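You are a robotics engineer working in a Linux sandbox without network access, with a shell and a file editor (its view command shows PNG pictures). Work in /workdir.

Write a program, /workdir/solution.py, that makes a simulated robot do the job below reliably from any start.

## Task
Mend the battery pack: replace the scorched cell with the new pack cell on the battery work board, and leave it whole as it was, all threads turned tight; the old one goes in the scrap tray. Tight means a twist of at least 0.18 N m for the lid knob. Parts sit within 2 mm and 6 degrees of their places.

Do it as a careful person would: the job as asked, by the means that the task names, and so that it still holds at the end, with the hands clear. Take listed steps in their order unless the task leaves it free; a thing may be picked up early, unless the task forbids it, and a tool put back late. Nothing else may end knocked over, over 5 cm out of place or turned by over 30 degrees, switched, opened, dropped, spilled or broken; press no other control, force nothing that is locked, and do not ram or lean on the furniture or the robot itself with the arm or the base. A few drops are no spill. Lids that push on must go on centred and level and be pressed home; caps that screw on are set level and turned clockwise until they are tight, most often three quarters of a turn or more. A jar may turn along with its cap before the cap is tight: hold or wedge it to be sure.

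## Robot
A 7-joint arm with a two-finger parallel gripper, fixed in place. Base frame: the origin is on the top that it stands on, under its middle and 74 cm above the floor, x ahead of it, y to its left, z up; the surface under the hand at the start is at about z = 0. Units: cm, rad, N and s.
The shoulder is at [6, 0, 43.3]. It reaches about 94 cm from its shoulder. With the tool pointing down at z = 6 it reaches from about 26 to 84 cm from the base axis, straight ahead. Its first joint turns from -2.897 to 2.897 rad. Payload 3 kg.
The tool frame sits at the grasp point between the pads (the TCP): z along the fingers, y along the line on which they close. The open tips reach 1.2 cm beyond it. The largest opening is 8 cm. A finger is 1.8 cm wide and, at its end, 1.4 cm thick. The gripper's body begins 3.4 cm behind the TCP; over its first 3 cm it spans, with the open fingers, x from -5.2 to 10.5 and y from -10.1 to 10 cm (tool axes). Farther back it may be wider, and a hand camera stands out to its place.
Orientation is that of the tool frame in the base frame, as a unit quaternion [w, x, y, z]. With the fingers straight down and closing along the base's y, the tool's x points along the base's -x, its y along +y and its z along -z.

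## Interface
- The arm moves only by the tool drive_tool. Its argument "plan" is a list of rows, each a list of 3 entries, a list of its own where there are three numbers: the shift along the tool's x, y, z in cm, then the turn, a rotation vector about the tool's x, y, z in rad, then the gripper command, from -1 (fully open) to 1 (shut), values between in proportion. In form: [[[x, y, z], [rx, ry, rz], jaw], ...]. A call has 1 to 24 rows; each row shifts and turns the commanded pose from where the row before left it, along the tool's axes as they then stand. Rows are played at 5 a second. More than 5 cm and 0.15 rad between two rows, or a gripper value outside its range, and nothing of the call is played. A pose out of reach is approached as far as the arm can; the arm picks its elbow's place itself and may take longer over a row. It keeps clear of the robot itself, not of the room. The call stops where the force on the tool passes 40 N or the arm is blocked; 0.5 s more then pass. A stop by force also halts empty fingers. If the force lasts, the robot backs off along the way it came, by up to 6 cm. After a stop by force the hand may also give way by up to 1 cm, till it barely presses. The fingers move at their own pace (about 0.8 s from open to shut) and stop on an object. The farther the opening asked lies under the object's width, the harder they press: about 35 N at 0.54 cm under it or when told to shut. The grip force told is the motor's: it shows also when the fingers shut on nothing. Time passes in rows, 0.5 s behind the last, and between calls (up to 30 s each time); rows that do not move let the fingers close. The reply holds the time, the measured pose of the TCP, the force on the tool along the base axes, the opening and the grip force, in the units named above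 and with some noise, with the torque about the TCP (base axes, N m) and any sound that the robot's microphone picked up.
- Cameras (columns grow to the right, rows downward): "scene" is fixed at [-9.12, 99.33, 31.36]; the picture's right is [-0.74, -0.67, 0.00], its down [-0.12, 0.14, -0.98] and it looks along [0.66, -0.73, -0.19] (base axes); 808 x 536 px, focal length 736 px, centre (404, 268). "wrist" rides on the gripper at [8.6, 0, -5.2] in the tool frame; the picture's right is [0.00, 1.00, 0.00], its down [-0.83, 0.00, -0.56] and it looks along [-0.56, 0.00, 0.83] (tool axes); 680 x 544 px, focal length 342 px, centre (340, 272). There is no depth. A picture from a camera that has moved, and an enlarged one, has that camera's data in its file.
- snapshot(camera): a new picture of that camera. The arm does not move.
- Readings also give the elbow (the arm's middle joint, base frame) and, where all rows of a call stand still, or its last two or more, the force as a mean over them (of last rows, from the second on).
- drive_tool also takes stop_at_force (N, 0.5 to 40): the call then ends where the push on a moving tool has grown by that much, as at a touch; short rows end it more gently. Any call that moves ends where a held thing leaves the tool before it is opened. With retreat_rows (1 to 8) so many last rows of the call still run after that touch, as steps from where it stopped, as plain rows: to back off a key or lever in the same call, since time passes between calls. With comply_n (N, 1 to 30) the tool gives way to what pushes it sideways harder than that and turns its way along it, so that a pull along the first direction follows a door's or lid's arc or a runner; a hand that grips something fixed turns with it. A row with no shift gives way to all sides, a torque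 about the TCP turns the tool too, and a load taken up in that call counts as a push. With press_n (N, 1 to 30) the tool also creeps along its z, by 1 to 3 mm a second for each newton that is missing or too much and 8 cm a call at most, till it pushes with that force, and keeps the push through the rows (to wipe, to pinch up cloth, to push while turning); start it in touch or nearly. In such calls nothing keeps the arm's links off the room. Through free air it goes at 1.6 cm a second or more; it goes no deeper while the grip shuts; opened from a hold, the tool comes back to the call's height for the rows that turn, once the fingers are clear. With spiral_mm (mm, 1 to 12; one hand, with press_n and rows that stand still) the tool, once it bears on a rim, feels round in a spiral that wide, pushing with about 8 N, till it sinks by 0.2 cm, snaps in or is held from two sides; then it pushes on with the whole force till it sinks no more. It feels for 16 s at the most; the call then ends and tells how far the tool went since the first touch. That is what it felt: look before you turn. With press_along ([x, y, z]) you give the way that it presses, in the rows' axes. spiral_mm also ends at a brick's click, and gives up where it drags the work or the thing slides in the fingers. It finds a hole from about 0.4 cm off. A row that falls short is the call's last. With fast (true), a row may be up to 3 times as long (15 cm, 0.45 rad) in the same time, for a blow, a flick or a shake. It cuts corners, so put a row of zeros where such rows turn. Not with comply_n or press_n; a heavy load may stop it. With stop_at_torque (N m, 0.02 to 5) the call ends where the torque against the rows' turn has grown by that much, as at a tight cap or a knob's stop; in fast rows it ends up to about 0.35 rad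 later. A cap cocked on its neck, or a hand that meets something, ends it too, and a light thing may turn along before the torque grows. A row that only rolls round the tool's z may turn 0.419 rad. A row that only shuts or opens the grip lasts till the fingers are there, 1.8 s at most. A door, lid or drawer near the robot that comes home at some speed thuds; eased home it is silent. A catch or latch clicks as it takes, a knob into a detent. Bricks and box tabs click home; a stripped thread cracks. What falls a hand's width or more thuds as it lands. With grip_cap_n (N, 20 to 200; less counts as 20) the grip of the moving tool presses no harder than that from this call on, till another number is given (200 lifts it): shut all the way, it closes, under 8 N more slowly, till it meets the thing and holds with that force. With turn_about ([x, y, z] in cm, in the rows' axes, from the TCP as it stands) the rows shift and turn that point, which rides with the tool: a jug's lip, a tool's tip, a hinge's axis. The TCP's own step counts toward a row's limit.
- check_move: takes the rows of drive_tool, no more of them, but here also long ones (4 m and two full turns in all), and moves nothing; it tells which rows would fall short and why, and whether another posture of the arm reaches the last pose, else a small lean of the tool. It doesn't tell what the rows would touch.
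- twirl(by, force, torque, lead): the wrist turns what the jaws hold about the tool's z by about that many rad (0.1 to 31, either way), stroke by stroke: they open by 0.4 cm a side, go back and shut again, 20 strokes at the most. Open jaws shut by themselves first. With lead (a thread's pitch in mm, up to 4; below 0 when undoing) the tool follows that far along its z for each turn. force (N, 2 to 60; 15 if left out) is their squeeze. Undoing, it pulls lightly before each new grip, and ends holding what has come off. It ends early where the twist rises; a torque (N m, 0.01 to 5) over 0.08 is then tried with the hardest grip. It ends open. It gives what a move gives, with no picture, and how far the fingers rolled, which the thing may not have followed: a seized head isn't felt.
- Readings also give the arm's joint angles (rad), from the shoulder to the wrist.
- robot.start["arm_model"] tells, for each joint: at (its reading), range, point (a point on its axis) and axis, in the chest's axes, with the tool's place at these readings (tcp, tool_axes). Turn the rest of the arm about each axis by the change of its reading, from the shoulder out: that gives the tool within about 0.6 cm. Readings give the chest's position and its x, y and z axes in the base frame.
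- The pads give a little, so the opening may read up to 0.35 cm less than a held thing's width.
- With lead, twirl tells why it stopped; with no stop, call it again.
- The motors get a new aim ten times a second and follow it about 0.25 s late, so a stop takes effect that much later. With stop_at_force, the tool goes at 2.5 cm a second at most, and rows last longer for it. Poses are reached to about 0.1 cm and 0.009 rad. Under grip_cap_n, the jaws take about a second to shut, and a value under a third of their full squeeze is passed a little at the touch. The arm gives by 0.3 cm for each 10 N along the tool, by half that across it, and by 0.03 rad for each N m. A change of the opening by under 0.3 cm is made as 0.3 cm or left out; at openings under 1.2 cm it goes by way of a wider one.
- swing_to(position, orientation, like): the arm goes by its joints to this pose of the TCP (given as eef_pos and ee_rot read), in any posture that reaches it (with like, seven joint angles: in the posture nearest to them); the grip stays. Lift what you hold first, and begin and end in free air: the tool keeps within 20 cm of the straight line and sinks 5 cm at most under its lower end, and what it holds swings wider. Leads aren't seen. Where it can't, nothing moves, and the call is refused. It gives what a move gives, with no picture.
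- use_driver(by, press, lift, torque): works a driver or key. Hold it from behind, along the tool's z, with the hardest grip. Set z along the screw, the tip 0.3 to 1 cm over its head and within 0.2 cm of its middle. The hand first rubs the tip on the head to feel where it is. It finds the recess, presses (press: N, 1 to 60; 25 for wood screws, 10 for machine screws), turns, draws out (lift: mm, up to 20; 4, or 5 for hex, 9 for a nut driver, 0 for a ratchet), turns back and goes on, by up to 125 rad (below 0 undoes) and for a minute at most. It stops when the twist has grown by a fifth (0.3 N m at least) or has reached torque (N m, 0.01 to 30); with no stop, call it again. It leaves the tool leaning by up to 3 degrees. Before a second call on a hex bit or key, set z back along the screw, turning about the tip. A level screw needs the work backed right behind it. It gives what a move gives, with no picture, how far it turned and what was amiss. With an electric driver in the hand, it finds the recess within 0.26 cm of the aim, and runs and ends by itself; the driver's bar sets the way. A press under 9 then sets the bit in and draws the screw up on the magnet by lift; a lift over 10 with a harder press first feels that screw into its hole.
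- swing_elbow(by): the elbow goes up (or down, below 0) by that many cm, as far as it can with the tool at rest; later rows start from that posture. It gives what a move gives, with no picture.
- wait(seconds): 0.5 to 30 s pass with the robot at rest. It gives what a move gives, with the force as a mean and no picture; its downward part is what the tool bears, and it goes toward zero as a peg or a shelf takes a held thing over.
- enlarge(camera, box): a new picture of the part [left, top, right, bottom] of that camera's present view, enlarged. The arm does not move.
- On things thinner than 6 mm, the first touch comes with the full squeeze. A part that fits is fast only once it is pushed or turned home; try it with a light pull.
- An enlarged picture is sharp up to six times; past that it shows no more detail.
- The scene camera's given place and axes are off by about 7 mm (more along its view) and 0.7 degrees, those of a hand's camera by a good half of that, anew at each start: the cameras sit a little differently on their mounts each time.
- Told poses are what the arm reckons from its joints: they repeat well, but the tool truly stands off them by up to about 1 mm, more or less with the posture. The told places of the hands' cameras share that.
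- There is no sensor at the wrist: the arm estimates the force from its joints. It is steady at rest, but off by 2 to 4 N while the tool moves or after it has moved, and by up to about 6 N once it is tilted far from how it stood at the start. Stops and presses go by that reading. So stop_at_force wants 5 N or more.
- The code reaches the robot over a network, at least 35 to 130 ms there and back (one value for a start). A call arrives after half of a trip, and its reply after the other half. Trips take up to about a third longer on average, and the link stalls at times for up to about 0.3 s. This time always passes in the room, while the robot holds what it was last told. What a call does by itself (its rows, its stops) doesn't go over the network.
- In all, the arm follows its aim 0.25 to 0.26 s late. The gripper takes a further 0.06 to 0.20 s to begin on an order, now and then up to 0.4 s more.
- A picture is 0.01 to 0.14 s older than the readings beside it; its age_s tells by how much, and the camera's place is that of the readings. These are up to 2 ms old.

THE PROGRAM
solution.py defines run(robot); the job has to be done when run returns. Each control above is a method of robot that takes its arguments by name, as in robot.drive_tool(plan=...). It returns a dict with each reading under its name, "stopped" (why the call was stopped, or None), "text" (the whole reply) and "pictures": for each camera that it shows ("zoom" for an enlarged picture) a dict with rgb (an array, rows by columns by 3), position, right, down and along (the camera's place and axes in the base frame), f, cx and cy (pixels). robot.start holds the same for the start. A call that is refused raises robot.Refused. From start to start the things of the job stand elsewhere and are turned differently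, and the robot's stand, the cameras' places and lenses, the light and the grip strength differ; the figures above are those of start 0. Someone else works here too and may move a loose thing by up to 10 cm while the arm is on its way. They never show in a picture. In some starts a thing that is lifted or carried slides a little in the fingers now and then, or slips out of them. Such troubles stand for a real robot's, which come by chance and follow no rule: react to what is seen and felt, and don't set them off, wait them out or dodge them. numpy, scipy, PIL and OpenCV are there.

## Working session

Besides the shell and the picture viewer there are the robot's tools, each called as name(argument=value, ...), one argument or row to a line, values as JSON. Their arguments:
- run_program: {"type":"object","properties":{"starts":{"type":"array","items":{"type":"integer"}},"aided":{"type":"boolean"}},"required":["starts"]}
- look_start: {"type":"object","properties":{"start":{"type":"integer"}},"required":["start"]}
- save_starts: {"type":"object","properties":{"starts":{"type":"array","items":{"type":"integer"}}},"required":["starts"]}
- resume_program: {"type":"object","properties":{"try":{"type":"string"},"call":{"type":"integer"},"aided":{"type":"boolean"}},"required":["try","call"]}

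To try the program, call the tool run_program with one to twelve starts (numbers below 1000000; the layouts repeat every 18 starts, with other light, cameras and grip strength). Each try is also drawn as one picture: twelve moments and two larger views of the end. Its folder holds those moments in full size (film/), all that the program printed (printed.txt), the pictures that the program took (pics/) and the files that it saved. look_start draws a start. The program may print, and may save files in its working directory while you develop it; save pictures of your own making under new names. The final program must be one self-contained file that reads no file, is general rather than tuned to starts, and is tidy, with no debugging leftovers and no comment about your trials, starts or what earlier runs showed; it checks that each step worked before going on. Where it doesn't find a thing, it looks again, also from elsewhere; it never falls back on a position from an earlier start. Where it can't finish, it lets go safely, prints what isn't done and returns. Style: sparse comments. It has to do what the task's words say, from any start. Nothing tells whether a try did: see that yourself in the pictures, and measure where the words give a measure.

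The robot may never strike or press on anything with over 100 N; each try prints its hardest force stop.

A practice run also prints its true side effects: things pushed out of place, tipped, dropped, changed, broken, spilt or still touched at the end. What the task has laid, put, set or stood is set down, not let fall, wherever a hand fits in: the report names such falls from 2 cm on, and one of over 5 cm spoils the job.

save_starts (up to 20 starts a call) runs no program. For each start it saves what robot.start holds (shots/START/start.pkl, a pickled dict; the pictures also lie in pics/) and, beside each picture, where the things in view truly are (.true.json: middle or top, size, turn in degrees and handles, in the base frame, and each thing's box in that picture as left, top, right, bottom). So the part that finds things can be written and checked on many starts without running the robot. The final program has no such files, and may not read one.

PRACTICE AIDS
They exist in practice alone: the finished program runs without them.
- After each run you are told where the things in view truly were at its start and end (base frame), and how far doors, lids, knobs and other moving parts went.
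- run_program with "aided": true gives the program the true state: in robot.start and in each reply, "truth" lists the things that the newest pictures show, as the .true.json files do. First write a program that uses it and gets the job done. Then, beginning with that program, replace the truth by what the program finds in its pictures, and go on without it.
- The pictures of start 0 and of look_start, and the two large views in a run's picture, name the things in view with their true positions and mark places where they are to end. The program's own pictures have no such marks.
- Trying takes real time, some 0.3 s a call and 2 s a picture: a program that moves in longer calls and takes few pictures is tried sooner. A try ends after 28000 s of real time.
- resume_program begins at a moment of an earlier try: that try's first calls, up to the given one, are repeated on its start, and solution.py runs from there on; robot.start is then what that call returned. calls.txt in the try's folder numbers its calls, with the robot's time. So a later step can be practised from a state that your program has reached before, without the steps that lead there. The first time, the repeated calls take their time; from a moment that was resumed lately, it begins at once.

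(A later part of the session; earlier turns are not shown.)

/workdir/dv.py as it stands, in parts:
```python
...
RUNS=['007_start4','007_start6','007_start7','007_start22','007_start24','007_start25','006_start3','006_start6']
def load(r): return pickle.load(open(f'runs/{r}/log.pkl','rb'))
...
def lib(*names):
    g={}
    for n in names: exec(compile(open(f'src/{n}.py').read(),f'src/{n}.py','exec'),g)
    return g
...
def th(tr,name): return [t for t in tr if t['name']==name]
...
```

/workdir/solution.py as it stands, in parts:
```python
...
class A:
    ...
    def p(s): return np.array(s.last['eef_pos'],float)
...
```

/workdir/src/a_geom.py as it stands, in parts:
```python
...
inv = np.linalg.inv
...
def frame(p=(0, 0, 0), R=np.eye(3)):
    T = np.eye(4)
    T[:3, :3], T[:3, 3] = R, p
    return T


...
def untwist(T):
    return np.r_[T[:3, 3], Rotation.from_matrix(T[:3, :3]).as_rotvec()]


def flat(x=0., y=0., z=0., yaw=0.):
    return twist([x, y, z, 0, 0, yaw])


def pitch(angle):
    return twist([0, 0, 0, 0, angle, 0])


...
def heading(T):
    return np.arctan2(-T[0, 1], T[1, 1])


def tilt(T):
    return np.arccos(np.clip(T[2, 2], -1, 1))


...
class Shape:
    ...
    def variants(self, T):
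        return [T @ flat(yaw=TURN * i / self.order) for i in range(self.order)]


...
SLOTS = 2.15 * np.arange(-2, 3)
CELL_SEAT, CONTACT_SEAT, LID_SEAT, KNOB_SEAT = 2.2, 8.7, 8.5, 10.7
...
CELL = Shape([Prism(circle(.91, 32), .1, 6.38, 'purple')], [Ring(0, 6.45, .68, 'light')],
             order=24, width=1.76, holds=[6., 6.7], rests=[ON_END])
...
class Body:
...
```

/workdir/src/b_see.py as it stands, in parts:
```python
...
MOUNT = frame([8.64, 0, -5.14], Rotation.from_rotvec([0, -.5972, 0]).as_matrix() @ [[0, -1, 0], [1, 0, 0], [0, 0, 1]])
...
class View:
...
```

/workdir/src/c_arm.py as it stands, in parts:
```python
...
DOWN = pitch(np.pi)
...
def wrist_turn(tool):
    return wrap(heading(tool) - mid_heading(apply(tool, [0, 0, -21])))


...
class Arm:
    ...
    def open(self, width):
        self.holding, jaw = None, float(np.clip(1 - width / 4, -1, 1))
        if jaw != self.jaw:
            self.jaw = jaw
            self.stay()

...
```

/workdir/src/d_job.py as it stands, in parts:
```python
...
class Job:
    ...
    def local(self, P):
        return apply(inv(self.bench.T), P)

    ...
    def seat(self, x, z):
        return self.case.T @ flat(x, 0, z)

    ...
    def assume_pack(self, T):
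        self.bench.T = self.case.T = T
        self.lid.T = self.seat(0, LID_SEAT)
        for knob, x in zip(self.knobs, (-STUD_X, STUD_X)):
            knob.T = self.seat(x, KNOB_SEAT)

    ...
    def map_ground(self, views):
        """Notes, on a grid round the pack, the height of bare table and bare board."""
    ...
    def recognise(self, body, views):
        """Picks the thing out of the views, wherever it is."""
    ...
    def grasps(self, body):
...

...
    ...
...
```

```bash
        """Ways to hold an upright part, as the tool's pose in the part's frame, each with a cost."""
        shape = body.shape
        turns = [np.pi / 8] if shape is KNOB else [0] if shape.order > 1 else [0, np.pi]
        leans = (0, -.2, -.35, -.5) if shape is OLD_CELL else (0,)
        return [(flat(z=z, yaw=turn) @ pitch(lean) @ DOWN, rank + 3 * abs(lean))
                for rank, z in enumerate(shape.holds) for turn in turns for lean in leans]

    def choose(self, body, grasps, goals=()):
        """The part's pose, the grasp and the goal that leave the hand most room at both ends."""
        space, opening, best = self.space(body), body.shape.width + 1.4, (np.inf, None, None, None)
        for grasp, cost in grasps:
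            start = min(((space.cost(T @ grasp, opening) + .1 * abs(wrist_turn(T @ grasp) - wrist_turn(self.arm.aim)), T)
                         for T in body.shape.variants(body.T)), key=lambda option: option[0])
            if cost + start[0] < best[0]:
                end = min(((extra + space.cost(T @ grasp, opening), T) for T, extra in goals),
                          key=lambda option: option[0], default=(0, None))
                best = min(best, (cost + start[0] + end[0], start[1], grasp, end[1]), key=lambda option: option[0])
        return None if best[1] is None else best[1:]

    def approach(self, body, grasp):
        """Brings the open fingers round a part; False where it is not there."""
        arm, planned = self.arm, body.T
        arm.open(body.shape.width + 1.4)
        self.travel(flat(z=5) @ planned @ grasp)
        if not self.measure(body, [arm.look()]):
            self.search(body)
            return False
        body.T = max(body.shape.variants(body.T), key=lambda T: np.trace(T[:3, :3].T @ planned[:3, :3]))
        if norm(body.T[:3, 3] - planned[:3, 3]) > .6:
            return False
        tool = body.T @ grasp
        arm.go(flat(z=2.5) @ tool, step=1.5)
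        if not arm.go(tool, step=.5, stop_at_force=10):
            arm.rise(4)
            return False
        arm.settle(tool, turn=body.shape.order == 1)
        return True

    def seize(self, body):
        """Shuts the fingers on a resting part and notes how it sits in them."""
        arm = self.arm
        if abs(arm.close() - body.shape.width) > .3:
            return False
        view = arm.look()
        body.T = flat(*view.tool[:3, 1] * (view.tool[:3, 1] @ (view.tool[:3, 3] - body.middle))) @ body.T
        rough = body.T
        if body.shape is KNOB and tilt(body.T) < .3:
            self.align_lobes(body, [view])
        roll = .015 * (body.shape.order > 8)
        level = flat(*view.tool[:3, 3], heading(view.tool))
        quality = fit([view], [(body, [.2, .1, 0, roll, roll, .05 * (body.shape.order < 9)], level)],
                      self.things(body), (.3, .15, .06))[0]
        if quality < .3 or norm(body.T[:3, 3] - rough[:3, 3]) > .5:
            body.T = rough
        self.held, self.grip, arm.holding = body, inv(view.tool) @ body.T, arm.opening
        self.seen_grip, self.grip_quality = self.fit_grip(view, self.grip)
        return True

    def fit_grip(self, view, grip):
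        trial = Body(self.held.shape, view.tool @ grip)
        roll = .02 if trial.shape.order > 8 else .002
        quality = fit([view], [(trial, [.5, .05, .5, roll, .1, .02], view.tool)], (), (.5, .25, .12, .06))[0]
        return inv(view.tool) @ trial.T, quality

    def check_grip(self):
        """Measures how the held part has slid in the fingers."""
        view = self.arm.look()
        seen, quality = self.fit_grip(view, self.seen_grip)
        if quality < .7 * self.grip_quality:
            slides = [twist([x, 0, z, 0, angle, 0]) for x, z, angle in np.ndindex(3, 3, 3) * np.array([.6, .5, .2])
                      - [.6, .2, .2]] if False else [twist([x, 0, z, 0, angle, 0]) for x in (-.6, 0, .6)
                                                     for z in (-.2, .4, 1) for angle in (-.2, 0, .2)]
            seen, quality = max([(seen, quality), *(self.fit_grip(view, slide @ self.seen_grip) for slide in slides)],
                                key=lambda trial: trial[1])
        slide = seen @ inv(self.seen_grip)
        corners = apply(self.grip, self.held.shape.corners)
        if quality > .5 * self.grip_quality and np.abs(apply(slide, corners) - corners).max() > .08:
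            self.grip, self.seen_grip = slide @ self.grip, seen
        self.held.T = view.tool @ self.grip
        return view

    def pick(self, body, goals=lambda: ()):
        """Takes an upright part so that it can be put at one of the goals; gives that goal."""
        for _ in range(6):
            if tilt(body.T) > .35:
                self.stand_up(body)
                continue
            plan = self.choose(body, self.grasps(body), goals())
            if plan is None:
                raise Trouble(f'the hand finds no room round the {body.name}')
            body.T, grasp, goal = plan
            if self.approach(body, grasp):
                if self.seize(body):
                    return goal
                self.let_go(body.shape.width + 1.4)
        raise Trouble(f'the {body.name} could not be taken')

    def let_go(self, opening=None):
        arm = self.arm
        if self.held:
            self.held.T, opening = arm.pose @ self.grip, opening or arm.opening + 1.4
        self.held = None
        arm.open(opening)
        arm.rise(4, step=1.2)

    def tool_for(self, goal):
        """The tool's pose that puts the held part at goal; a round part may be turned about its axis."""
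        tool = goal @ inv(self.grip)
        if self.held.shape.order > 1 and tilt(goal) < .3:
            yaw = wrap(heading(goal) - heading(tool), TURN / self.held.shape.order) * (self.held.shape is not KNOB)
            tool = goal @ flat(yaw=yaw) @ inv(self.grip)
        return tool

    def set_down(self, goal):
        arm, body = self.arm, self.held
        self.travel(flat(z=2) @ self.tool_for(goal))
        self.check_grip()
        tool = self.tool_for(goal)
        arm.go(flat(z=.8) @ tool, step=.6, stop_at_force=12)
        arm.go(flat(z=-.1) @ tool, step=.3, stop_at_force=8)
        self.let_go()
        body.T = flat(*body.T[:2, 3], goal[2, 3], heading(body.T) - heading(goal)) @ frame(R=goal[:3, :3])

    def free_places(self, body, rest=np.eye(4), yaws=None, gap=3.5):
        """Bare places where a thing can rest well clear of the others, nearest to the pack first."""
        shape, found = body.shape, []
        rest = flat(*-apply(rest, shape.middle)[:2], -min(apply(rest, shape.corners)[:, 2].min(), 0)) @ rest
        size = np.ptp(apply(rest, shape.corners), axis=0)[:2]
        x, y = np.meshgrid(*(np.linspace(-s / 2 - 1.2, s / 2 + 1.2, int(s) + 4) for s in size))
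        footprint = np.c_[x.ravel(), y.ravel(), np.zeros(x.size)]
        others = [(cKDTree(apply(other.T, other.shape.skin)[::3, :2]), gap + 3 * (other in (self.new, self.tray)))
                  for other in self.things(body, self.bench, *self.cells)]
        for x in np.arange(-36, 36.1, 2):
            for y in np.arange(-19, 12):
                for yaw in yaws or [0]:
                    T = self.bench.T @ flat(x, y, 0, yaw)
                    P, z = apply(T, footprint), self.level(T[:3, 3])
                    if self.is_bare(P, z) and all(tree.query(P[:, :2])[0].min() > need - 1.2 for tree, need in others):
                        found.append((flat(z=z) @ T @ rest, .05 * norm(T[:2, 3] - body.middle[:2]) + .2 * abs(yaw)))
        return sorted(found, key=lambda place: place[1])

    def park(self):
        """Sets the held part down upright on a free place."""
        body, space = self.held, self.space()
        yaws = [0] if body.shape.order > 1 else [0, np.pi / 2, -np.pi / 2]
        best = (np.inf, None)
        for place, cost in self.free_places(body, yaws=yaws):
            if cost > best[0]:
                break
            for T in body.shape.variants(place)[::max(1, body.shape.order // 8)]:
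                tool = self.tool_for(T)
                turning = .1 * abs(wrist_turn(tool) - wrist_turn(self.arm.aim))
                best = min(best, (cost + turning + space.cost(tool, body.shape.width + 1.4), T), key=lambda b: b[0])
        if best[1] is None:
            raise Trouble(f'there is no free place for the {body.name}')
        self.set_down(best[1])

    def recover(self):
        """Finds the part that has slipped out of the fingers."""
        body, self.held = self.held, None
        body.T = self.arm.pose @ self.grip
        self.search(body)

    def stand_up(self, body):
        """Stands a lying cell on its minus end: takes it with the hand leaning one way and leaves it leaning the other."""
        if body.shape is not CELL:
            raise Trouble(f'the {body.name} has fallen over')
        if not self.plus_end_known(body):
            return
        axis = body.T[:3, 2]
        body.T = flat(*body.T[:3, 3], np.arctan2(axis[1], axis[0])) @ ON_END
        slanted = flat(-.8, 0, 4.6) @ pitch(-np.pi / 4) @ DOWN
        slanted = flat(-.8, 0, 4.6) @ pitch(-np.pi / 4) @ flat(yaw=np.pi) @ DOWN
        space, opening = self.space(body), body.shape.width + 1.4
        try:
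            if np.isfinite(space.cost(body.T @ slanted, opening)):
                grasp = slanted
                options = [(cost + space.cost(T @ grasp, opening) + .3 * abs(wrist_turn(T @ grasp) - wrist_turn(body.T @ grasp)), T)
                           for place, cost in self.free_places(body)[:60:2] for T in CELL.variants(place)[::2]]
            else:
                grasps = [flat(-.55, 0, 3.25) @ inv(ON_END) @ flat(yaw=yaw) @ DOWN for yaw in (0, np.pi)]
                grasp = min(grasps, key=lambda grasp: space.cost(body.T @ grasp, opening))
                if not np.isfinite(space.cost(body.T @ grasp, opening)):
                    raise Trouble('the hand finds no room round the new cell')
                options = [(cost + space.cost(T @ grasp, opening) + space.cost(T @ slanted, opening), T) for T, cost in
                           self.free_places(body, ON_END, list(np.arange(-3, 5) * TURN / 8))[:300]]
            cost, goal = min(options, key=lambda option: option[0], default=(np.inf, None))
            if not np.isfinite(cost):
                raise Trouble('there is no room to stand the new cell up')
            if self.approach(body, grasp):
                if self.seize(body):
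                    self.arm.rise(3)
                    self.set_down(goal)
                else:
                    self.let_go(opening)
        except Lost:
            self.recover()

    def plus_end_known(self, cell):
        """Looks at both ends of a lying cell, and turns its frame so that z points to the one with the white ring."""
        axis, whiteness = cell.T[:3, 2], []
        for end, way in ((CELL_LENGTH, 1), (0, -1)):
            view = self.view_of(cell.middle + 3 * way * axis, 10, np.arctan2(*(-way * axis)[1::-1]))
            if not self.measure(cell, [view]):
                self.search(cell)
                return False
            ring = sample(view.rgb, view.project(apply(cell.T, lift(circle(.53), end))))
            whiteness.append(np.median(ring.min(1)))
        if whiteness[1] > whiteness[0]:
            cell.T = cell.T @ flat(z=CELL_LENGTH) @ INVERTED
        return True

    # Opening the pack

    def over_knob(self, knob, turn):
        """The grasp on a knob that has the wrist turned so far from its middle."""
        return inv(knob.T) @ upright(knob.T[:3, 3] + [0, 0, KNOB.holds[0]], mid_heading(knob.T[:3, 3]) + turn)

    def reach_knob(self, knob, turn):
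        """Brings the open fingers round a knob on its stud, with the wrist turned so far from its middle."""
        arm = self.arm
        arm.open(KNOB.width + 1.3)
        for attempt in range(3):
            self.travel(flat(z=3 + 2 * attempt) @ knob.T @ self.over_knob(knob, turn))
            if self.measure(knob, [arm.look()]):
                tool = knob.T @ self.over_knob(knob, turn)
                if arm.go(flat(z=1.5) @ tool, tool, step=.6, stop_at_force=10):
                    arm.settle(tool)
                    return
                arm.rise(3)
        raise Trouble('a lid knob could not be reached')

    def grip_knob(self, **options):
        if abs(self.arm.close(**options) - KNOB.width) > .35:
            raise Trouble('a lid knob is not between the fingers')

    def unscrew(self, knob):
        """Turns a knob off its stud and ends holding it."""
        arm = self.arm
        self.reach_knob(knob, -STROKE / 2)
        for stroke in range(9):
            self.grip_knob()
            arm.roll(STROKE, THREAD * STROKE / TURN)
            knob.T = flat(z=THREAD * STROKE / TURN * (stroke < 5)) @ knob.T
            if stroke >= 4 and self.comes_off(knob):
                return
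            arm.open(KNOB.width + 1.2)
            arm.roll(-STROKE)
        raise Trouble('a lid knob does not come off')

    def comes_off(self, knob):
        """Lifts the gripped knob a little and sees whether the pack stays behind."""
        arm = self.arm
        stud = knob.T[:3, 3].copy()
        knob.T = flat(*arm.pose[:2, 3], arm.pose[2, 3] - KNOB.holds[0])
        if not self.seize(knob):
            raise Trouble('a lid knob is not between the fingers')
        before = arm.look()
        fit([before], [(self.lid, [.1, .1, .05, 0, .005, .005])], self.things(self.lid), (.3, .12, .06))
        arm.rise(.5, step=.25)
        after, lid = arm.look(), Body(LID, self.lid.T)
        knob.T = after.tool @ self.grip
        fit([after], [(lid, [.02, .02, .3, .005, .03, .002])], self.things(self.lid), (.5, .25, .12, .06))
        if apply(lid.T @ inv(self.lid.T), stud)[2] - stud[2] < .17:
            return True
        arm.rise(-.5, step=.25)
        self.held = None
        return False

    def put_aside(self, body, clearance):
        """Draws the held part straight up off the pack and parks it."""
        try:
            self.arm.rise(clearance, step=.6)
            self.park()
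        except Lost:
            self.recover()

    def open_pack(self):
        for knob in self.knobs:
            try:
                self.unscrew(knob)
                self.put_aside(knob, 1)
            except Lost:
                self.recover()
        for part in (self.lid, self.contact):
            self.pick(part)
            self.put_aside(part, STUD_TOP + 1 - part.T[2, 3])

    # Changing the cell

    def ring_brightness(self, view):
        rings = [apply(self.seat(x, CELL_SEAT), lift(circle(.53), 6.45)) for x in SLOTS]
        return np.array([np.median(sample(view.rgb, view.project(ring)).min(1)) for ring in rings])

    def find_scorched(self):
        """The slot whose cell has no white ring."""
        for _ in range(3):
            rings = self.ring_brightness(self.inspect_case())
            if np.sort(rings)[0] < .5 * np.sort(rings)[1]:
                slot = int(rings.argmin())
                self.cells = [Body(CELL, self.seat(x, CELL_SEAT)) for i, x in enumerate(SLOTS) if i != slot]
                self.old.T = self.seat(SLOTS[slot], CELL_SEAT)
                return slot
            self.view_of(self.case.T[:3, 3], 20, heading(self.arm.aim) + np.pi)
        raise Trouble('the scorched cell was not made out')

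    def tray_places(self):
        return [(T, .1 * np.hypot(x, y)) for x in np.linspace(-4, 4, 5) for y in (-2.4, 0, 2.4)
                for T in OLD_CELL.variants(self.tray.T @ flat(x, y, .4))[::2]]

    def scrap_old(self):
        old = self.old
        if not self.measure(self.tray, [self.view_of(self.tray.middle, 20, heading(self.arm.aim))]):
            self.search(self.tray)
        goal = self.pick(old, self.tray_places)
        self.arm.rise(7.3, step=.8)
        self.set_down(goal)

    # Closing the pack

    def lower_on(self, seat, entry, feel):
        """Lowers the held part to its seat, which it first meets with its foot at the height entry."""
        arm, part = self.arm, self.held
        tool, depth = self.tool_for(seat), entry + .25 - seat[2, 3]
        if not arm.go(flat(z=depth + 1) @ tool, flat(z=depth) @ tool, step=.8, stop_at_force=10):
            return False
        arm.settle(flat(z=depth) @ tool, self.grip[:3, 3], turn=part.shape.order == 1)

        def left():
            return (arm.pose @ self.grip)[2, 3] - seat[2, 3]

        arm.rise(-left() - .1, step=.3, stop_at_force=9)
        if left() > .12 and feel:
            arm.stay(10, press_n=8, spiral_mm=2)
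            arm.rise(-left() - .1, step=.3, stop_at_force=9)
        return left() < .12

    def mount(self, part, x, z, entry, aside=0.):
        """Fetches a part and puts it in its place in the pack."""
        arm = self.arm
        self.inspect_case()

        def seats():
            return [(T, 0) for T in part.shape.variants(self.seat(x, z))]

        for _ in range(6):
            try:
                seat = self.pick(part, seats)
                arm.rise(1.5, step=.7)
                hover = max(entry, CELL_SEAT + CELL_LENGTH) + 1.2 - z
                for attempt in range(4):
                    self.travel(self.case.T @ flat(0, aside, hover) @ inv(self.case.T) @ self.tool_for(seat))
                    view = self.check_grip()
                    if attempt:
                        self.measure(self.case, [view], .3)
                        seat = max((T for T, _ in seats()), key=lambda T: T[:3, 0] @ seat[:3, 0])
                    arm.go(flat(z=hover) @ self.tool_for(seat), step=1.5)
                    if self.lower_on(seat, entry, attempt > 0):
                        break
                    arm.rise(z + hover - (arm.pose @ self.grip)[2, 3], step=.6)
                else:
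                    self.park()
                    self.inspect_case()
                    continue
                self.let_go()
            except Lost:
                self.recover()
                self.inspect_case()
                continue
            if self.sits(part, x, z):
                return
        raise Trouble(f'the {part.name} is not in its place')

    def sits(self, part, x, z):
        view = self.inspect_case()
        part.T = seat = self.seat(x, z)
        if part.shape is KNOB:
            self.align_lobes(part, [view])
        tip = .03 * (part.shape.order == 1)
        quality = fit([view], [(part, [.2, .2, .2, 0, tip, tip])], self.things(part))[0]
        miss = untwist(inv(seat) @ part.T)
        if quality > .4 and norm(miss[:2]) < .2 and abs(miss[2]) < .2 and tilt(part.T) < .04:
            return True
        if quality < .4:
            self.search(part)
        return False

    def start_knob(self, knob, x):
        """Fetches a knob, sets it on its stud and gives it its first turn."""
        arm, rest = self.arm, KNOB_SEAT + 4 * THREAD
        for _ in range(6):
            try:
                self.inspect_case()
                self.pick(knob)
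                arm.rise(1.5, step=.7)
                for attempt in range(4):
                    stud = self.seat(x, rest)[:3, 3]
                    yaw = mid_heading(stud) + STROKE / 2 + wrap(heading(arm.pose @ self.grip) - heading(arm.pose))
                    seat = flat(*stud, yaw)
                    self.travel(flat(z=1.4) @ self.tool_for(seat))
                    view = self.check_grip()
                    if self.lower_on(seat, STUD_TOP, attempt > 0):
                        break
                    arm.rise(1.2, step=.6)
                else:
                    self.park()
                    continue
                axis = flat(*(arm.aim @ self.grip)[:3, 3])
                start = inv(axis) @ arm.aim
                arm.follow([axis @ flat(z=-s * THREAD * STROKE / TURN, yaw=-s * STROKE) @ start
                            for s in np.linspace(0, 1, 41)[1:]])
                knob.T, self.held = arm.pose @ self.grip, None
                knob.T = flat(*knob.T[:3, 3], heading(knob.T))
                arm.open(arm.opening + 1.3)
                return
            except Lost:
                self.recover()
        raise Trouble('a lid knob could not be set on its stud')

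    def run_down(self, knob, strokes):
        arm = self.arm
        for _ in range(strokes):
            arm.roll(STROKE)
            arm.settle(knob.T @ flat(z=KNOB.holds[0]))
            self.grip_knob()
            arm.roll(-5.2, -THREAD * 5.2 / TURN)
            knob.T = flat(z=-THREAD * 5.2 / TURN) @ knob.T
            arm.open(KNOB.width + 1.2)
            arm.roll(-.2)

    def tighten(self, knob):
        """Turns a knob till it holds against the fingers' twist."""
        arm = self.arm
        self.reach_knob(knob, STROKE / 2)
        for _ in range(8):
            if wrist_turn(arm.aim) < -1.5:
                arm.roll(STROKE / 2 - wrist_turn(arm.aim))
            arm.settle(knob.T @ flat(z=KNOB.holds[0]))
            self.grip_knob(grip_cap_n=35)
            if arm.roll(-2 - wrist_turn(arm.aim), 0, .12, stop_at_torque=.3):
                arm.open(KNOB.width + 1.2)
                continue
            self.align_lobes(knob, [arm.look()])
            before = heading(knob.T)
            arm.roll(-.4, 0, .1)
            arm.stay(3)
            twist_held = arm.reply['ft_torque'][2]
            arm.open(KNOB.width + 1.2)
            arm.stay(3)
            twist_held -= arm.reply['ft_torque'][2]
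            quality = self.align_lobes(knob, [arm.look()])
            followed = -wrap(heading(knob.T) - before + .25, TURN / 8) + .25
            print('tighten', round(twist_held, 2), round(followed, 2), round(quality, 2))
            if quality > .5 and followed < .2:
                arm.rise(4, step=1.2)
                return
        raise Trouble('a lid knob does not get tight')

    def close_pack(self):
        self.mount(self.contact, 0, CONTACT_SEAT, STUD_TOP - .2)
        self.mount(self.lid, 0, LID_SEAT, STUD_TOP)
        for knob, x in zip(self.knobs, (-STUD_X, STUD_X)):
            self.start_knob(knob, x)
            self.run_down(knob, 3)
            self.arm.rise(4, step=1.2)
        for knob in (*self.knobs[::-1], self.knobs[1]):
            self.tighten(knob)
        self.inspect_case()

    def mend(self):
        self.survey()
        self.open_pack()
        slot = self.find_scorched()
        self.scrap_old()
        self.mount(self.new, SLOTS[slot], CELL_SEAT, SLOT_RIM, aside=-2.3)
        self.close_pack()
        self.arm.rise(8, step=2)


def run(robot):
    job = Job(robot)
    try:
        job.mend()
    except Trouble as trouble:
        print('Not done:', trouble)
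E
python3 - <<'E'
s=open('/workdir/src/d_job.py').read()
a=s.index("            slides = [twist([x, 0, z, 0, angle, 0]) for x, z, angle in np.ndindex"); b=s.index("            seen, quality = max([(seen")
s=s[:a]+"""            slides = [twist([x, 0, z, 0, angle, 0]) for x in (-.6, 0, .6) for z in (-.2, .4, 1) for angle in (-.2, 0, .2)]
"""+s[b:]
s=s.replace("        slanted = flat(-.8, 0, 4.6) @ pitch(-np.pi / 4) @ DOWN\n","")
open('/workdir/src/d_job.py','w').write(s)
s=open('/workdir/src/a_geom.py').read()
s=s.replace("from scipy.spatial.transform","from scipy.spatial import cKDTree\nfrom scipy.spatial.transform")
open('/workdir/src/a_geom.py','w').write(s)
E
python3 - <<'E'
from dv import *
g=lib('a_geom','b_see','c_arm','d_job'); globals().update(g)
T=flat(0,0,.9)@ON_END; G=flat(-.8, 0, 4.6) @ pitch(-np.pi / 4) @ flat(yaw=np.pi) @ DOWN
print('lying',T@G,'camera',apply(T@G,[8.6,0,-5.1]),'standing',G, apply(G,[8.6,0,-5.1]))
print(T@flat(-.55, 0, 3.25) @ inv(ON_END) @ DOWN)
print([len(s.skin) for s in (KNOB,LID,CONTACT,CELL,CASE,TRAY,BENCH)])
print(apply(pitch(-.3)@DOWN,[[0,0,1],[8.6,0,-5.1]]))
E
```

```text
lying [[ 0.707 -0.    -0.707  4.6  ]
 [-0.    -1.     0.     0.   ]
 [-0.707  0.    -0.707  1.7  ]
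 [ 0.     0.     0.     1.   ]] camera [14.287 -0.    -0.775] standing [[ 0.707 -0.     0.707 -0.8  ]
 [-0.    -1.     0.     0.   ]
 [ 0.707 -0.    -0.707  4.6  ]
 [ 0.     0.     0.     1.   ]] [ 1.675 -0.    14.287]
[[-1.    0.    0.    3.25]
 [ 0.    1.    0.    0.  ]
 [-0.    0.   -1.    1.45]
 [ 0.    0.    0.    1.  ]]
[120, 1248, 876, 116, 2873, 1880, 4876]
[[ 0.296  0.    -0.955]
 [-9.723  0.     2.331]]
```

```bash
cd /workdir; python3 - <<'E'
s=open('/workdir/src/d_job.py').read()
s=s.replace("@ pitch(-np.pi / 4) @ flat(yaw=np.pi) @ DOWN","@ pitch(-np.pi / 4) @ DOWN").replace("leans = (0, -.2, -.35, -.5) if","leans = (0, .2, -.2, .35, .5) if")
open('/workdir/src/d_job.py','w').write(s)
E
cat > src/z_dev.py <<'E'


import time as _time, pickle as _pickle, traceback as _tb, builtins as _b
np.set_printoptions(suppress=True, precision=3, linewidth=200)
_f = open('log.txt', 'w')
def print(*a):
    _f.write(' '.join(str(x) for x in a) + '\n'); _f.flush()
class _Robot:
    def __init__(s, r):
        s.r, s.start, s.Refused, s.n, s.rec, s.t0, s.job, s.truth = r, r.start, r.Refused, 0, [], _time.time(), None, None
        s.rec.append(('start', {}, s.slim(r.start)))
    def slim(s, r):
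        r = dict(r)
        if r.get('pictures'): r['pictures'] = {c: {k: v for k, v in p.items() if k != 'rgb'} for c, p in r['pictures'].items()}
        return r
    def __getattr__(s, name):
        def call(**k):
            r = getattr(s.r, name)(**k); s.n += 1; s.rec.append((name, k, s.slim(r)))
            if r.get('truth'): s.truth = r['truth']
            if 'eef_pos' in r:
                extra = [l for l in r['text'].split('\n') if l and not l.startswith(('chest', 'elbow', 'truth', 'time', 'eef', 'ee_', 'force', 'mean', 'ft_', 'grip_', 'joint', 'stops so'))]
                a = s.job.arm; w, x, y, z = r['ee_rot']; T = frame(r['eef_pos'], Rotation.from_quat([x, y, z, w]).as_matrix())
                loc = s.job.local(T[:3, 3]) if s.job.bench.T is not None else T[:3, 3]
                print(f"#{s.n} {r['time']} {name[:5]} {len(k.get('plan', ()))}", {a: b for a, b in k.items() if a != 'plan'} or '', loc.round(2), 'w%.2f' % wrist_turn(T), 'e', (T - a.aim)[:3, 3].round(2), (untwist(T @ inv(a.aim))[3:] * 1e3).round(), 'F', r['force'], r['ft_torque'][2], 'g', r['grip_width'], r['grip_force'], 'q7', r['joint angles'][6], ' | '.join(extra)[:160])
            else: print(f'#{s.n} {name}', '' if name == 'snapshot' else r['text'][:300])
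            return r
        return call
def _pose(job, T):
    if T is None or job.bench.T is None: return None
    L = inv(job.bench.T) @ T
    return np.r_[L[:3, 3], np.degrees([heading(L), tilt(L)])].round(2)
def _wrap(name):
    fn = getattr(Job, name)
    def w(self, *a, **k):
        b = a[0] if a and isinstance(a[0], Body) else self.held
        nm = (b.name or 'case') if b else ''
        t = _time.process_time()
        if name not in _QUIET: print('>>', name, nm)
        r = fn(self, *a, **k)
        print('<<', name, nm, r if isinstance(r, (bool, int, float, np.bool_, np.floating)) else '', _pose(self, b.T) if b else '', 'cpu %.1f' % (_time.process_time() - t),
              *(('grip', (untwist(DOWN @ self.grip @ flat(yaw=-heading(DOWN @ self.grip))) * [1, 1, 1, 57.3, 57.3, 57.3])[:5].round(2), 'seen', (untwist(DOWN @ self.seen_grip @ flat(yaw=-heading(DOWN @ self.seen_grip))) * [1, 1, 1, 57.3, 57.3, 57.3])[:5].round(2), round(self.grip_quality, 2)) if name in ('seize', 'check_grip') and self.held else ()))
        if name == 'survey': print('CAM', untwist(self.arm.camera.fix), self.arm.camera.gain, self.bench.T[:3, 3], _pose(self, self.tray.T), _pose(self, self.new.T))
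        if name == 'recover' or name == 'search': print('TRUTH', [(t['name'], self.local(t['centre']).round(1), t.get('tilt')) for t in self.robot.truth or () if 'centre' in t and t['name'][:4] != 'batt'])
        return r
    setattr(Job, name, w)
_QUIET = ('measure', 'seize', 'check_grip', 'recognise', 'choose', 'comes_off', 'sits')
for _n in 'survey search recognise measure choose approach seize check_grip pick set_down park recover stand_up unscrew comes_off find_scorched scrap_old lower_on mount sits start_knob run_down tighten'.split():
    if hasattr(Job, _n): _wrap(_n)
_fit = fit
def fit(views, loose, *a, **k):
    q = _fit(views, loose, *a, **k)
    import sys
    who = sys._getframe(1).f_code.co_name
    if who not in ('align_lobes', '<genexpr>'): print('   fit', who, np.round(q, 2))
    return q
_init = Job.__init__
def _i(self, robot): robot.job = self; _init(self, robot)
Job.__init__ = _i
_run = run
def run(robot):
    r = _Robot(robot)
    try: _run(r)
    except Exception: print(_tb.format_exc()); _b.print('EXC', _tb.format_exc()[-300:])
    finally:
        print('END', r.n, 'calls', round(_time.time() - r.t0), 's real')
        _pickle.dump(r.rec, open('rec.pkl', 'wb'))
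E
cat > build.sh <<'E'
#!/bin/bash
cd /workdir; cat src/a_geom.py src/b_see.py src/c_arm.py src/d_job.py > solution.py
[ "$1" = final ] || cat src/z_dev.py >> solution.py
python3 -m pyflakes solution.py 2>/dev/null; python3 -m py_compile solution.py; wc -l solution.py
E
chmod +x build.sh; ./build.sh
cat > t6.py <<'E'
from dv import *
g=lib('a_geom','b_see','c_arm','d_job'); globals().update(g)
cams=pickle.load(open('cams.pkl','rb'))
class R: start=pickle.load(open('shots/4/start.pkl','rb'))
for r,(fix,gain) in list(zip(RUNS,cams))[:3]:
    L=load(r); j=Job(R); cam=j.arm.camera; cam.gain=gain; cam.fix=inv(MOUNT)@flat(z=-.055)@MOUNT@fix
    c=th(L[0]['truth'],'pack lid')[0]; j.assume_pack(flat(*c['centre'][:2],0,np.radians(c['yaw'])))
    vs=[View(e['pic'],cam,e['w']) for e in L if e['tag'] in('top','cal')]
    j.contact.T = j.seat(0, CONTACT_SEAT); j.cells = [Body(CELL, j.seat(x, CELL_SEAT)) for x in SLOTS]
    def T(n,f):
        t=time.time(); o=f(); print(n,round(time.time()-t,2)); return o
    T('ground',lambda:j.map_ground(vs))
    for b in (j.tray,j.new): print(T('rec',lambda:j.recognise(b,vs)),b.middle,np.degrees([heading(b.T),tilt(b.T)]))
    print([t['centre'] for t in L[0]['truth'] if t['name']=='scrap tray' or t['name']=='pack cell' and t['centre'][2]<5])
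    if r==RUNS[0]: print('\n'.join(''.join('?' if np.isnan(z) else '.' if z==0 else '#' for z in row) for row in j.ground[::-2]))
    for b in (j.knobs[0],j.lid):
        P=T('places',lambda:j.free_places(b,yaws=[0,1.57,-1.57] if b is j.lid else None)); print(len(P),[j.local(p[0][:3,3]).round() for p in P[:3]])
    o=T('choose',lambda:j.choose(j.new,j.grasps(j.new),[(X,0) for X in CELL.variants(j.seat(2.15,2.2+5))])); print(o and j.local((o[0]@o[1])[:3,3]))
E
python3 t6.py
```

```text
1457 solution.py
ground 0.09
rec 0.68
True [78.316 24.537  2.5  ] [44.958  0.   ]
rec 0.55
True [66.38  -1.475  3.14 ] [-0.  0.]
[[66.3, -1.4, 3.3], [78.1, 24.4, 2.5]]
...............?????????????????????????????????????????????????????????????...............
..............???#########################################################??...............
..............???#########################################################??...............
..............???#########################################################??...............
...............??#########################################################??...............
..............???###########################################????????????????...............
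...............??###################???????????????????#####????????????????...............
...............??#######?????#######????????????????????####????????????????...............
...............??#########??########????????????????????####????????????????...............
..............???########?????######???????????????????#####????????????????...............
...............?????????????????????????????????????????????????????????????...............
...........................................................................................
......................................??...................................................
...........................................................................................
...........................................................................................
..........?????............................................................................
....??????????.............................................................................
????????????...............................................................................
???????????................................................................................
places 0.1
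365 [array([-14.,   5.,   1.]), array([-6.,  9.,  1.]), array([-8.,  9.,  1.])]
places 0.23
238 [array([-0.,  9.,  1.]), array([-2.,  9.,  1.]), array([-4.,  9.,  1.])]
choose 0.07
[-6.148 -9.231  5.9  ]
ground 0.08
rec 0.61
True [67.7   35.151  2.5  ] [44.84  0.  ]
rec 0.76
True [54.536 30.357  4.54 ] [-0.  0.]
[[54.5, 30.3, 4.7], [67.5, 35.0, 2.5]]
places 0.09
344 [array([-14.,   5.,   1.]), array([-6., -9.,  0.]), array([-6.,  9.,  1.])]
places 0.21
255 [array([-0., -9.,  0.]), array([-2., -9.,  0.]), array([-4., -9.,  0.])]
choose 0.06
[8.056 6.733 7.3  ]
ground 0.07
rec 0.64
True [67.829 35.18   2.5  ] [44.985  0.   ]
rec 0.43
True [56.916  9.396  3.14 ] [-0.  0.]
[[56.8, 9.4, 3.3], [67.5, 35.0, 2.5]]
places 0.11
406 [array([-14.,   5.,   1.]), array([-6.,  9.,  1.]), array([-8.,  9.,  1.])]
places 0.25
289 [array([-0.,  9.,  1.]), array([-2.,  9.,  1.]), array([-4.,  9.,  1.])]
choose 0.07
[-5.154 -9.843  5.9  ]
```

run_program(
  starts=[0,3,8,15,16,7],
  aided=true,
)

```text
start 0: the program ran to its end; ended at 666 s after 445 calls; force stops 0; side effects: none; picture: runs/009_start0/film.png
truly, at the start (base frame, cm): pack cell middle [47.3, 38.8, 5.4], turned 180.0 degrees; pack cell middle [45.2, 38.8, 5.4], turned 180.0 degrees; pack cell middle [43.0, 38.8, 5.4], turned 180.0 degrees; pack cell middle [66.1, 41.4, 4.7], turned 138.0 degrees; pack cell middle [38.7, 38.8, 5.4], turned 180.0 degrees; pack lid middle [43.0, 38.8, 9.6], turned 180.0 degrees; lid knob middle [49.8, 38.8, 11.4], turned 180.0 degrees; lid knob middle [36.2, 38.8, 11.4], turned 180.0 degrees; scorched cell middle [40.9, 38.8, 5.4], turned 180.0 degrees; scrap top [22.5, 38.0, 1.8], turned 180.0 degrees; scrap tray middle [22.5, 38.0, 2.5], turned 180.0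 degrees; cell case middle [43.0, 38.8, 6.4], turned 180.0 degrees; battery work board middle [43.0, 33.8, 1.6], turned -180.0 degrees
truly, at the end (base frame, cm): pack cell middle [47.3, 38.7, 5.5], turned 179.0 degrees; pack cell middle [45.1, 38.8, 5.5], turned 179.0 degrees; pack cell middle [43.0, 38.8, 5.4], turned 180.0 degrees; pack cell middle [40.9, 38.8, 5.4], turned -27.0 degrees; pack cell middle [38.8, 38.8, 5.4], turned 180.0 degrees; pack lid middle [43.0, 38.7, 9.6], turned 179.0 degrees; lid knob middle [49.8, 38.7, 11.4], turned 126.0 degrees; lid knob middle [36.2, 38.9, 11.4], turned 100.0 degrees; scorched cell middle [22.5, 37.8, 5.1], turned 120.0 degrees; scrap top [22.5, 38.0, 1.8], turned 180.0 degrees; cell case middle [43.0, 38.8, 6.4], turned 180.0 degrees; battery work board middle [43.0, 33.8, 1.6], turned 180.0 degrees; scrap tray middle [22.5, 38.0, 2.5], turned 180.0 degrees; battery pack leaflet middle [46.7, 11.2, 13.3], turned 176.0 degrees

start 3: the program ran to its end; ended at 822 s after 568 calls; force stops 0; side effects: none; picture: runs/009_start3/film.png
truly, at the start (base frame, cm): pack cell middle [57.7, -23.8, 5.4], turned 0.0 degrees; pack cell middle [59.8, -23.8, 5.4], turned 0.0 degrees; pack cell middle [62.0, -23.8, 5.4], turned 0.0 degrees; pack cell middle [73.9, -24.7, 4.7], turned 129.0 degrees; pack cell middle [66.3, -23.8, 5.4], turned 0.0 degrees; pack lid middle [62.0, -23.8, 9.6], turned 0.0 degrees; lid knob middle [55.2, -23.8, 11.4], turned 0.0 degrees; lid knob middle [68.8, -23.8, 11.4], turned 0.0 degrees; scorched cell middle [64.1, -23.8, 5.4], turned 0.0 degrees; scrap top [82.5, -23.0, 1.8], turned 0.0 degrees; battery pack leaflet middle [61.8, 3.1, 13.3], turned 1.0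 degrees; battery work board middle [62.0, -18.8, 1.6], turned 0.0 degrees; cell case middle [62.0, -23.8, 6.4], turned 0.0 degrees
truly, at the end (base frame, cm): contact board middle [62.0, -40.9, 0.8], turned 0.0 degrees; pack lid middle [62.0, -23.8, 8.0], turned -1.0 degrees; lid knob middle [55.2, -23.8, 11.4], turned 101.0 degrees; lid knob middle [68.8, -23.9, 11.4], turned 63.0 degrees; scorched cell middle [78.6, -23.0, 5.1], turned 30.0 degrees; scrap top [82.5, -23.0, 1.8], turned 0.0 degrees; cell case middle [62.0, -23.8, 6.4], turned -1.0 degrees; battery work board middle [62.0, -18.8, 1.6], turned 0.0 degrees; scrap tray middle [82.5, -23.0, 2.5], turned 0.0 degrees; battery pack leaflet middle [61.8, 3.1, 13.3], turned 1.0 degrees

start 8: the program ran to its end; ended at 711 s after 479 calls; force stops 0; side effects: none; picture: runs/009_start8/film.png
truly, at the start (base frame, cm): pack cell middle [68.2, 13.4, 5.4], turned 45.0 degrees; pack cell middle [69.7, 14.9, 5.4], turned 45.0 degrees; pack cell middle [71.3, 16.4, 5.4], turned 45.0 degrees; pack cell middle [62.6, 5.3, 4.7], turned -130.0 degrees; pack cell middle [74.3, 19.5, 5.4], turned 45.0 degrees; pack lid middle [71.3, 16.4, 9.6], turned 45.0 degrees; lid knob middle [66.5, 11.6, 11.4], turned 45.0 degrees; lid knob middle [76.1, 21.2, 11.4], turned 45.0 degrees; scorched cell middle [72.8, 17.9, 5.4], turned 45.0 degrees; scrap top [85.2, 31.5, 1.8], turned 45.0 degrees; grey work t-shirt middle [28.0, -32.6, 4.4], its own corners (two of the hem, then the upper outer ends) [[35.2, -38.6, 0.3], [25.9, -33.2, 0.2], [42.8, -29.1, 1.2], [28.6, -41.6, 0.1]], the middle of its top edge [22.5, -22.5, 0.5], 12% lying open
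truly, at the end (base frame, cm): pack cell middle [68.3, 13.4, 5.5], turned 46.0 degrees; pack cell middle [69.8, 14.9, 5.5], turned 46.0 degrees; pack cell middle [71.3, 16.4, 5.4], turned 46.0 degrees; pack cell middle [72.8, 18.0, 5.4], turned -179.0 degrees; pack cell middle [74.3, 19.4, 5.4], turned 45.0 degrees; pack lid middle [71.2, 16.4, 9.6], turned 44.0 degrees; lid knob middle [66.4, 11.7, 11.5], turned -31.0 degrees; lid knob middle [76.1, 21.2, 11.4], turned 143.0 degrees; scorched cell middle [80.8, 30.7, 5.1], turned -156.0 degrees; scrap top [85.2, 31.5, 1.8], turned 45.0 degrees; cell case middle [71.3, 16.5, 6.4], turned 45.0 degrees; battery work board middle [67.7, 20.0, 1.6], turned 45.0 degrees; scrap tray middle [85.2, 31.5, 2.5], turned 45.0 degrees; battery pack leaflet middle [51.0, 36.7, 13.3], turned 50.0 degrees

start 15: the program ran to its end; ended at 559 s after 351 calls; force stops 0; side effects: none; picture: runs/009_start15/film.png
truly, at the start (base frame, cm): pack cell middle [37.7, -33.8, 5.4], turned 0.0 degrees; pack cell middle [39.8, -33.8, 5.4], turned 0.0 degrees; pack cell middle [42.0, -33.8, 5.4], turned 0.0 degrees; pack cell middle [17.5, -42.5, 0.9], turned 3.0 degrees; pack cell middle [46.3, -33.8, 5.4], turned 0.0 degrees; pack lid middle [42.0, -33.8, 9.6], turned 0.0 degrees; lid knob middle [35.2, -33.8, 11.4], turned 0.0 degrees; lid knob middle [48.8, -33.8, 11.4], turned 0.0 degrees; scorched cell middle [44.1, -33.8, 5.4], turned 0.0 degrees; scrap top [58.4, -32.4, 1.8], turned 100.0 degrees; battery pack leaflet middle [42.0, -8.0, 13.3], turned 0.0 degrees; battery work board middle [42.0, -28.8, 1.6], turned 0.0 degrees; cell case middle [42.0, -33.8, 6.4], turned 0.0 degrees; scrap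 tray middle [58.4, -32.4, 2.5], turned 100.0 degrees
truly, at the end (base frame, cm): pack cell middle [37.7, -33.8, 5.5], turned 0.0 degrees; pack cell middle [39.8, -33.8, 5.5], turned 0.0 degrees; pack cell middle [42.0, -33.8, 5.5], turned 0.0 degrees; pack cell middle [44.2, -33.9, 5.5], turned 5.0 degrees; pack cell middle [46.3, -33.9, 5.5], turned 10.0 degrees; pack lid middle [42.0, -33.8, 9.6], turned 0.0 degrees; lid knob middle [29.9, -26.0, 2.2], turned 46.0 degrees; lid knob middle [48.1, -44.9, 0.8], turned 46.0 degrees; scorched cell middle [58.0, -32.6, 5.1], turned 40.0 degrees; cell case middle [42.0, -33.8, 6.4], turned 0.0 degrees; battery work board middle [42.0, -28.8, 1.6], turned 0.0 degrees; scrap tray middle [58.4, -32.4, 2.5], turned 100.0 degrees; battery pack leaflet middle [42.0, -8.0, 13.3], turned 0.0 degrees

start 16: the program ran to its end; ended at 830 s after 546 calls; force stops 0; side effects: none; picture: runs/009_start16/film.png
truly, at the start (base frame, cm): pack cell middle [57.6, 2.8, 5.4], turned 45.0 degrees; pack cell middle [59.1, 4.3, 5.4], turned 45.0 degrees; pack cell middle [60.7, 5.8, 5.4], turned 45.0 degrees; pack cell middle [50.9, -15.8, 0.9], turned -117.0 degrees; pack cell middle [63.7, 8.9, 5.4], turned 45.0 degrees; pack lid middle [60.7, 5.8, 9.6], turned 45.0 degrees; lid knob middle [55.9, 1.0, 11.4], turned 45.0 degrees; lid knob middle [65.5, 10.6, 11.4], turned 45.0 degrees; scorched cell middle [62.2, 7.3, 5.4], turned 45.0 degrees; scrap top [74.6, 20.9, 1.8], turned 45.0 degrees; grey work t-shirt middle [17.4, -43.2, 4.4], its own corners (two of the hem, then the upper outer ends) [[24.6, -49.2, 0.3], [15.3, -43.8, 0.2], [32.2, -39.8, 1.2], [18.0, -52.3, 0.1]], the middle of its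 top edge [11.8, -33.1, 0.5], 12% lying open
truly, at the end (base frame, cm): pack cell middle [57.6, 2.8, 5.5], turned 41.0 degrees; pack cell middle [59.1, 4.3, 5.5], turned 52.0 degrees; pack cell middle [60.6, 5.8, 5.4], turned 49.0 degrees; pack cell middle [62.2, 7.3, 5.4], turned -8.0 degrees; pack cell middle [63.7, 8.9, 5.4], turned 51.0 degrees; pack lid middle [60.6, 5.8, 9.6], turned 45.0 degrees; lid knob middle [55.8, 1.0, 11.5], turned -24.0 degrees; lid knob middle [65.5, 10.6, 11.4], turned 125.0 degrees; scorched cell middle [74.4, 20.9, 5.1], turned 76.0 degrees; scrap top [74.6, 20.9, 1.8], turned 45.0 degrees; cell case middle [60.6, 5.8, 6.4], turned 45.0 degrees; battery work board middle [57.1, 9.4, 1.6], turned 45.0 degrees; scrap tray middle [74.6, 20.9, 2.5], turned 45.0 degrees; battery pack leaflet middle [39.6, 24.5, 13.3], turned 51.0 degrees

start 7: the program ran to its end; ended at 274 s after 149 calls; force stops 0; side effects: none; picture: runs/009_start7/film.png
truly, at the start (base frame, cm): pack cell middle [50.5, 16.9, 5.4], turned 45.0 degrees; pack cell middle [52.1, 18.4, 5.4], turned 45.0 degrees; pack cell middle [53.6, 20.0, 5.4], turned 45.0 degrees; pack cell middle [56.8, 9.4, 3.3], turned -125.0 degrees; pack cell middle [56.6, 23.0, 5.4], turned 45.0 degrees; pack lid middle [53.6, 20.0, 9.6], turned 45.0 degrees; lid knob middle [48.8, 15.1, 11.4], turned 45.0 degrees; lid knob middle [58.4, 24.8, 11.4], turned 45.0 degrees; scorched cell middle [55.1, 21.5, 5.4], turned 45.0 degrees; scrap top [67.5, 35.0, 1.8], turned 45.0 degrees; battery pack leaflet middle [33.2, 39.7, 13.3], turned 50.0 degrees
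truly, at the end (base frame, cm): pack cell middle [50.5, 17.0, 5.5], turned 45.0 degrees; pack cell middle [52.0, 18.5, 5.5], turned 45.0 degrees; pack cell middle [53.6, 20.0, 5.5], turned 46.0 degrees; pack cell middle [56.8, 9.4, 3.3], turned -125.0 degrees; pack cell middle [56.6, 23.0, 5.5], turned 45.0 degrees; contact board middle [51.4, 7.4, 0.8], turned 46.0 degrees; pack lid middle [68.6, 8.0, 1.1], turned 46.0 degrees; lid knob middle [37.6, 13.5, 2.2], turned 91.0 degrees; lid knob middle [68.0, 17.2, 0.8], turned 90.0 degrees; scorched cell middle [55.1, 21.5, 5.5], turned 46.0 degrees; scrap top [67.5, 35.0, 1.8], turned 45.0 degrees; cell case middle [53.6, 20.0, 6.4], turned 45.0 degrees; scrap tray middle [67.5, 35.0, 2.5], turned 45.0 degrees; battery work board middle [50.1, 23.5, 1.6], turned 45.0 degrees; battery pack leaflet middle [33.2, 39.7, 13.3], turned 50.0 degrees
```

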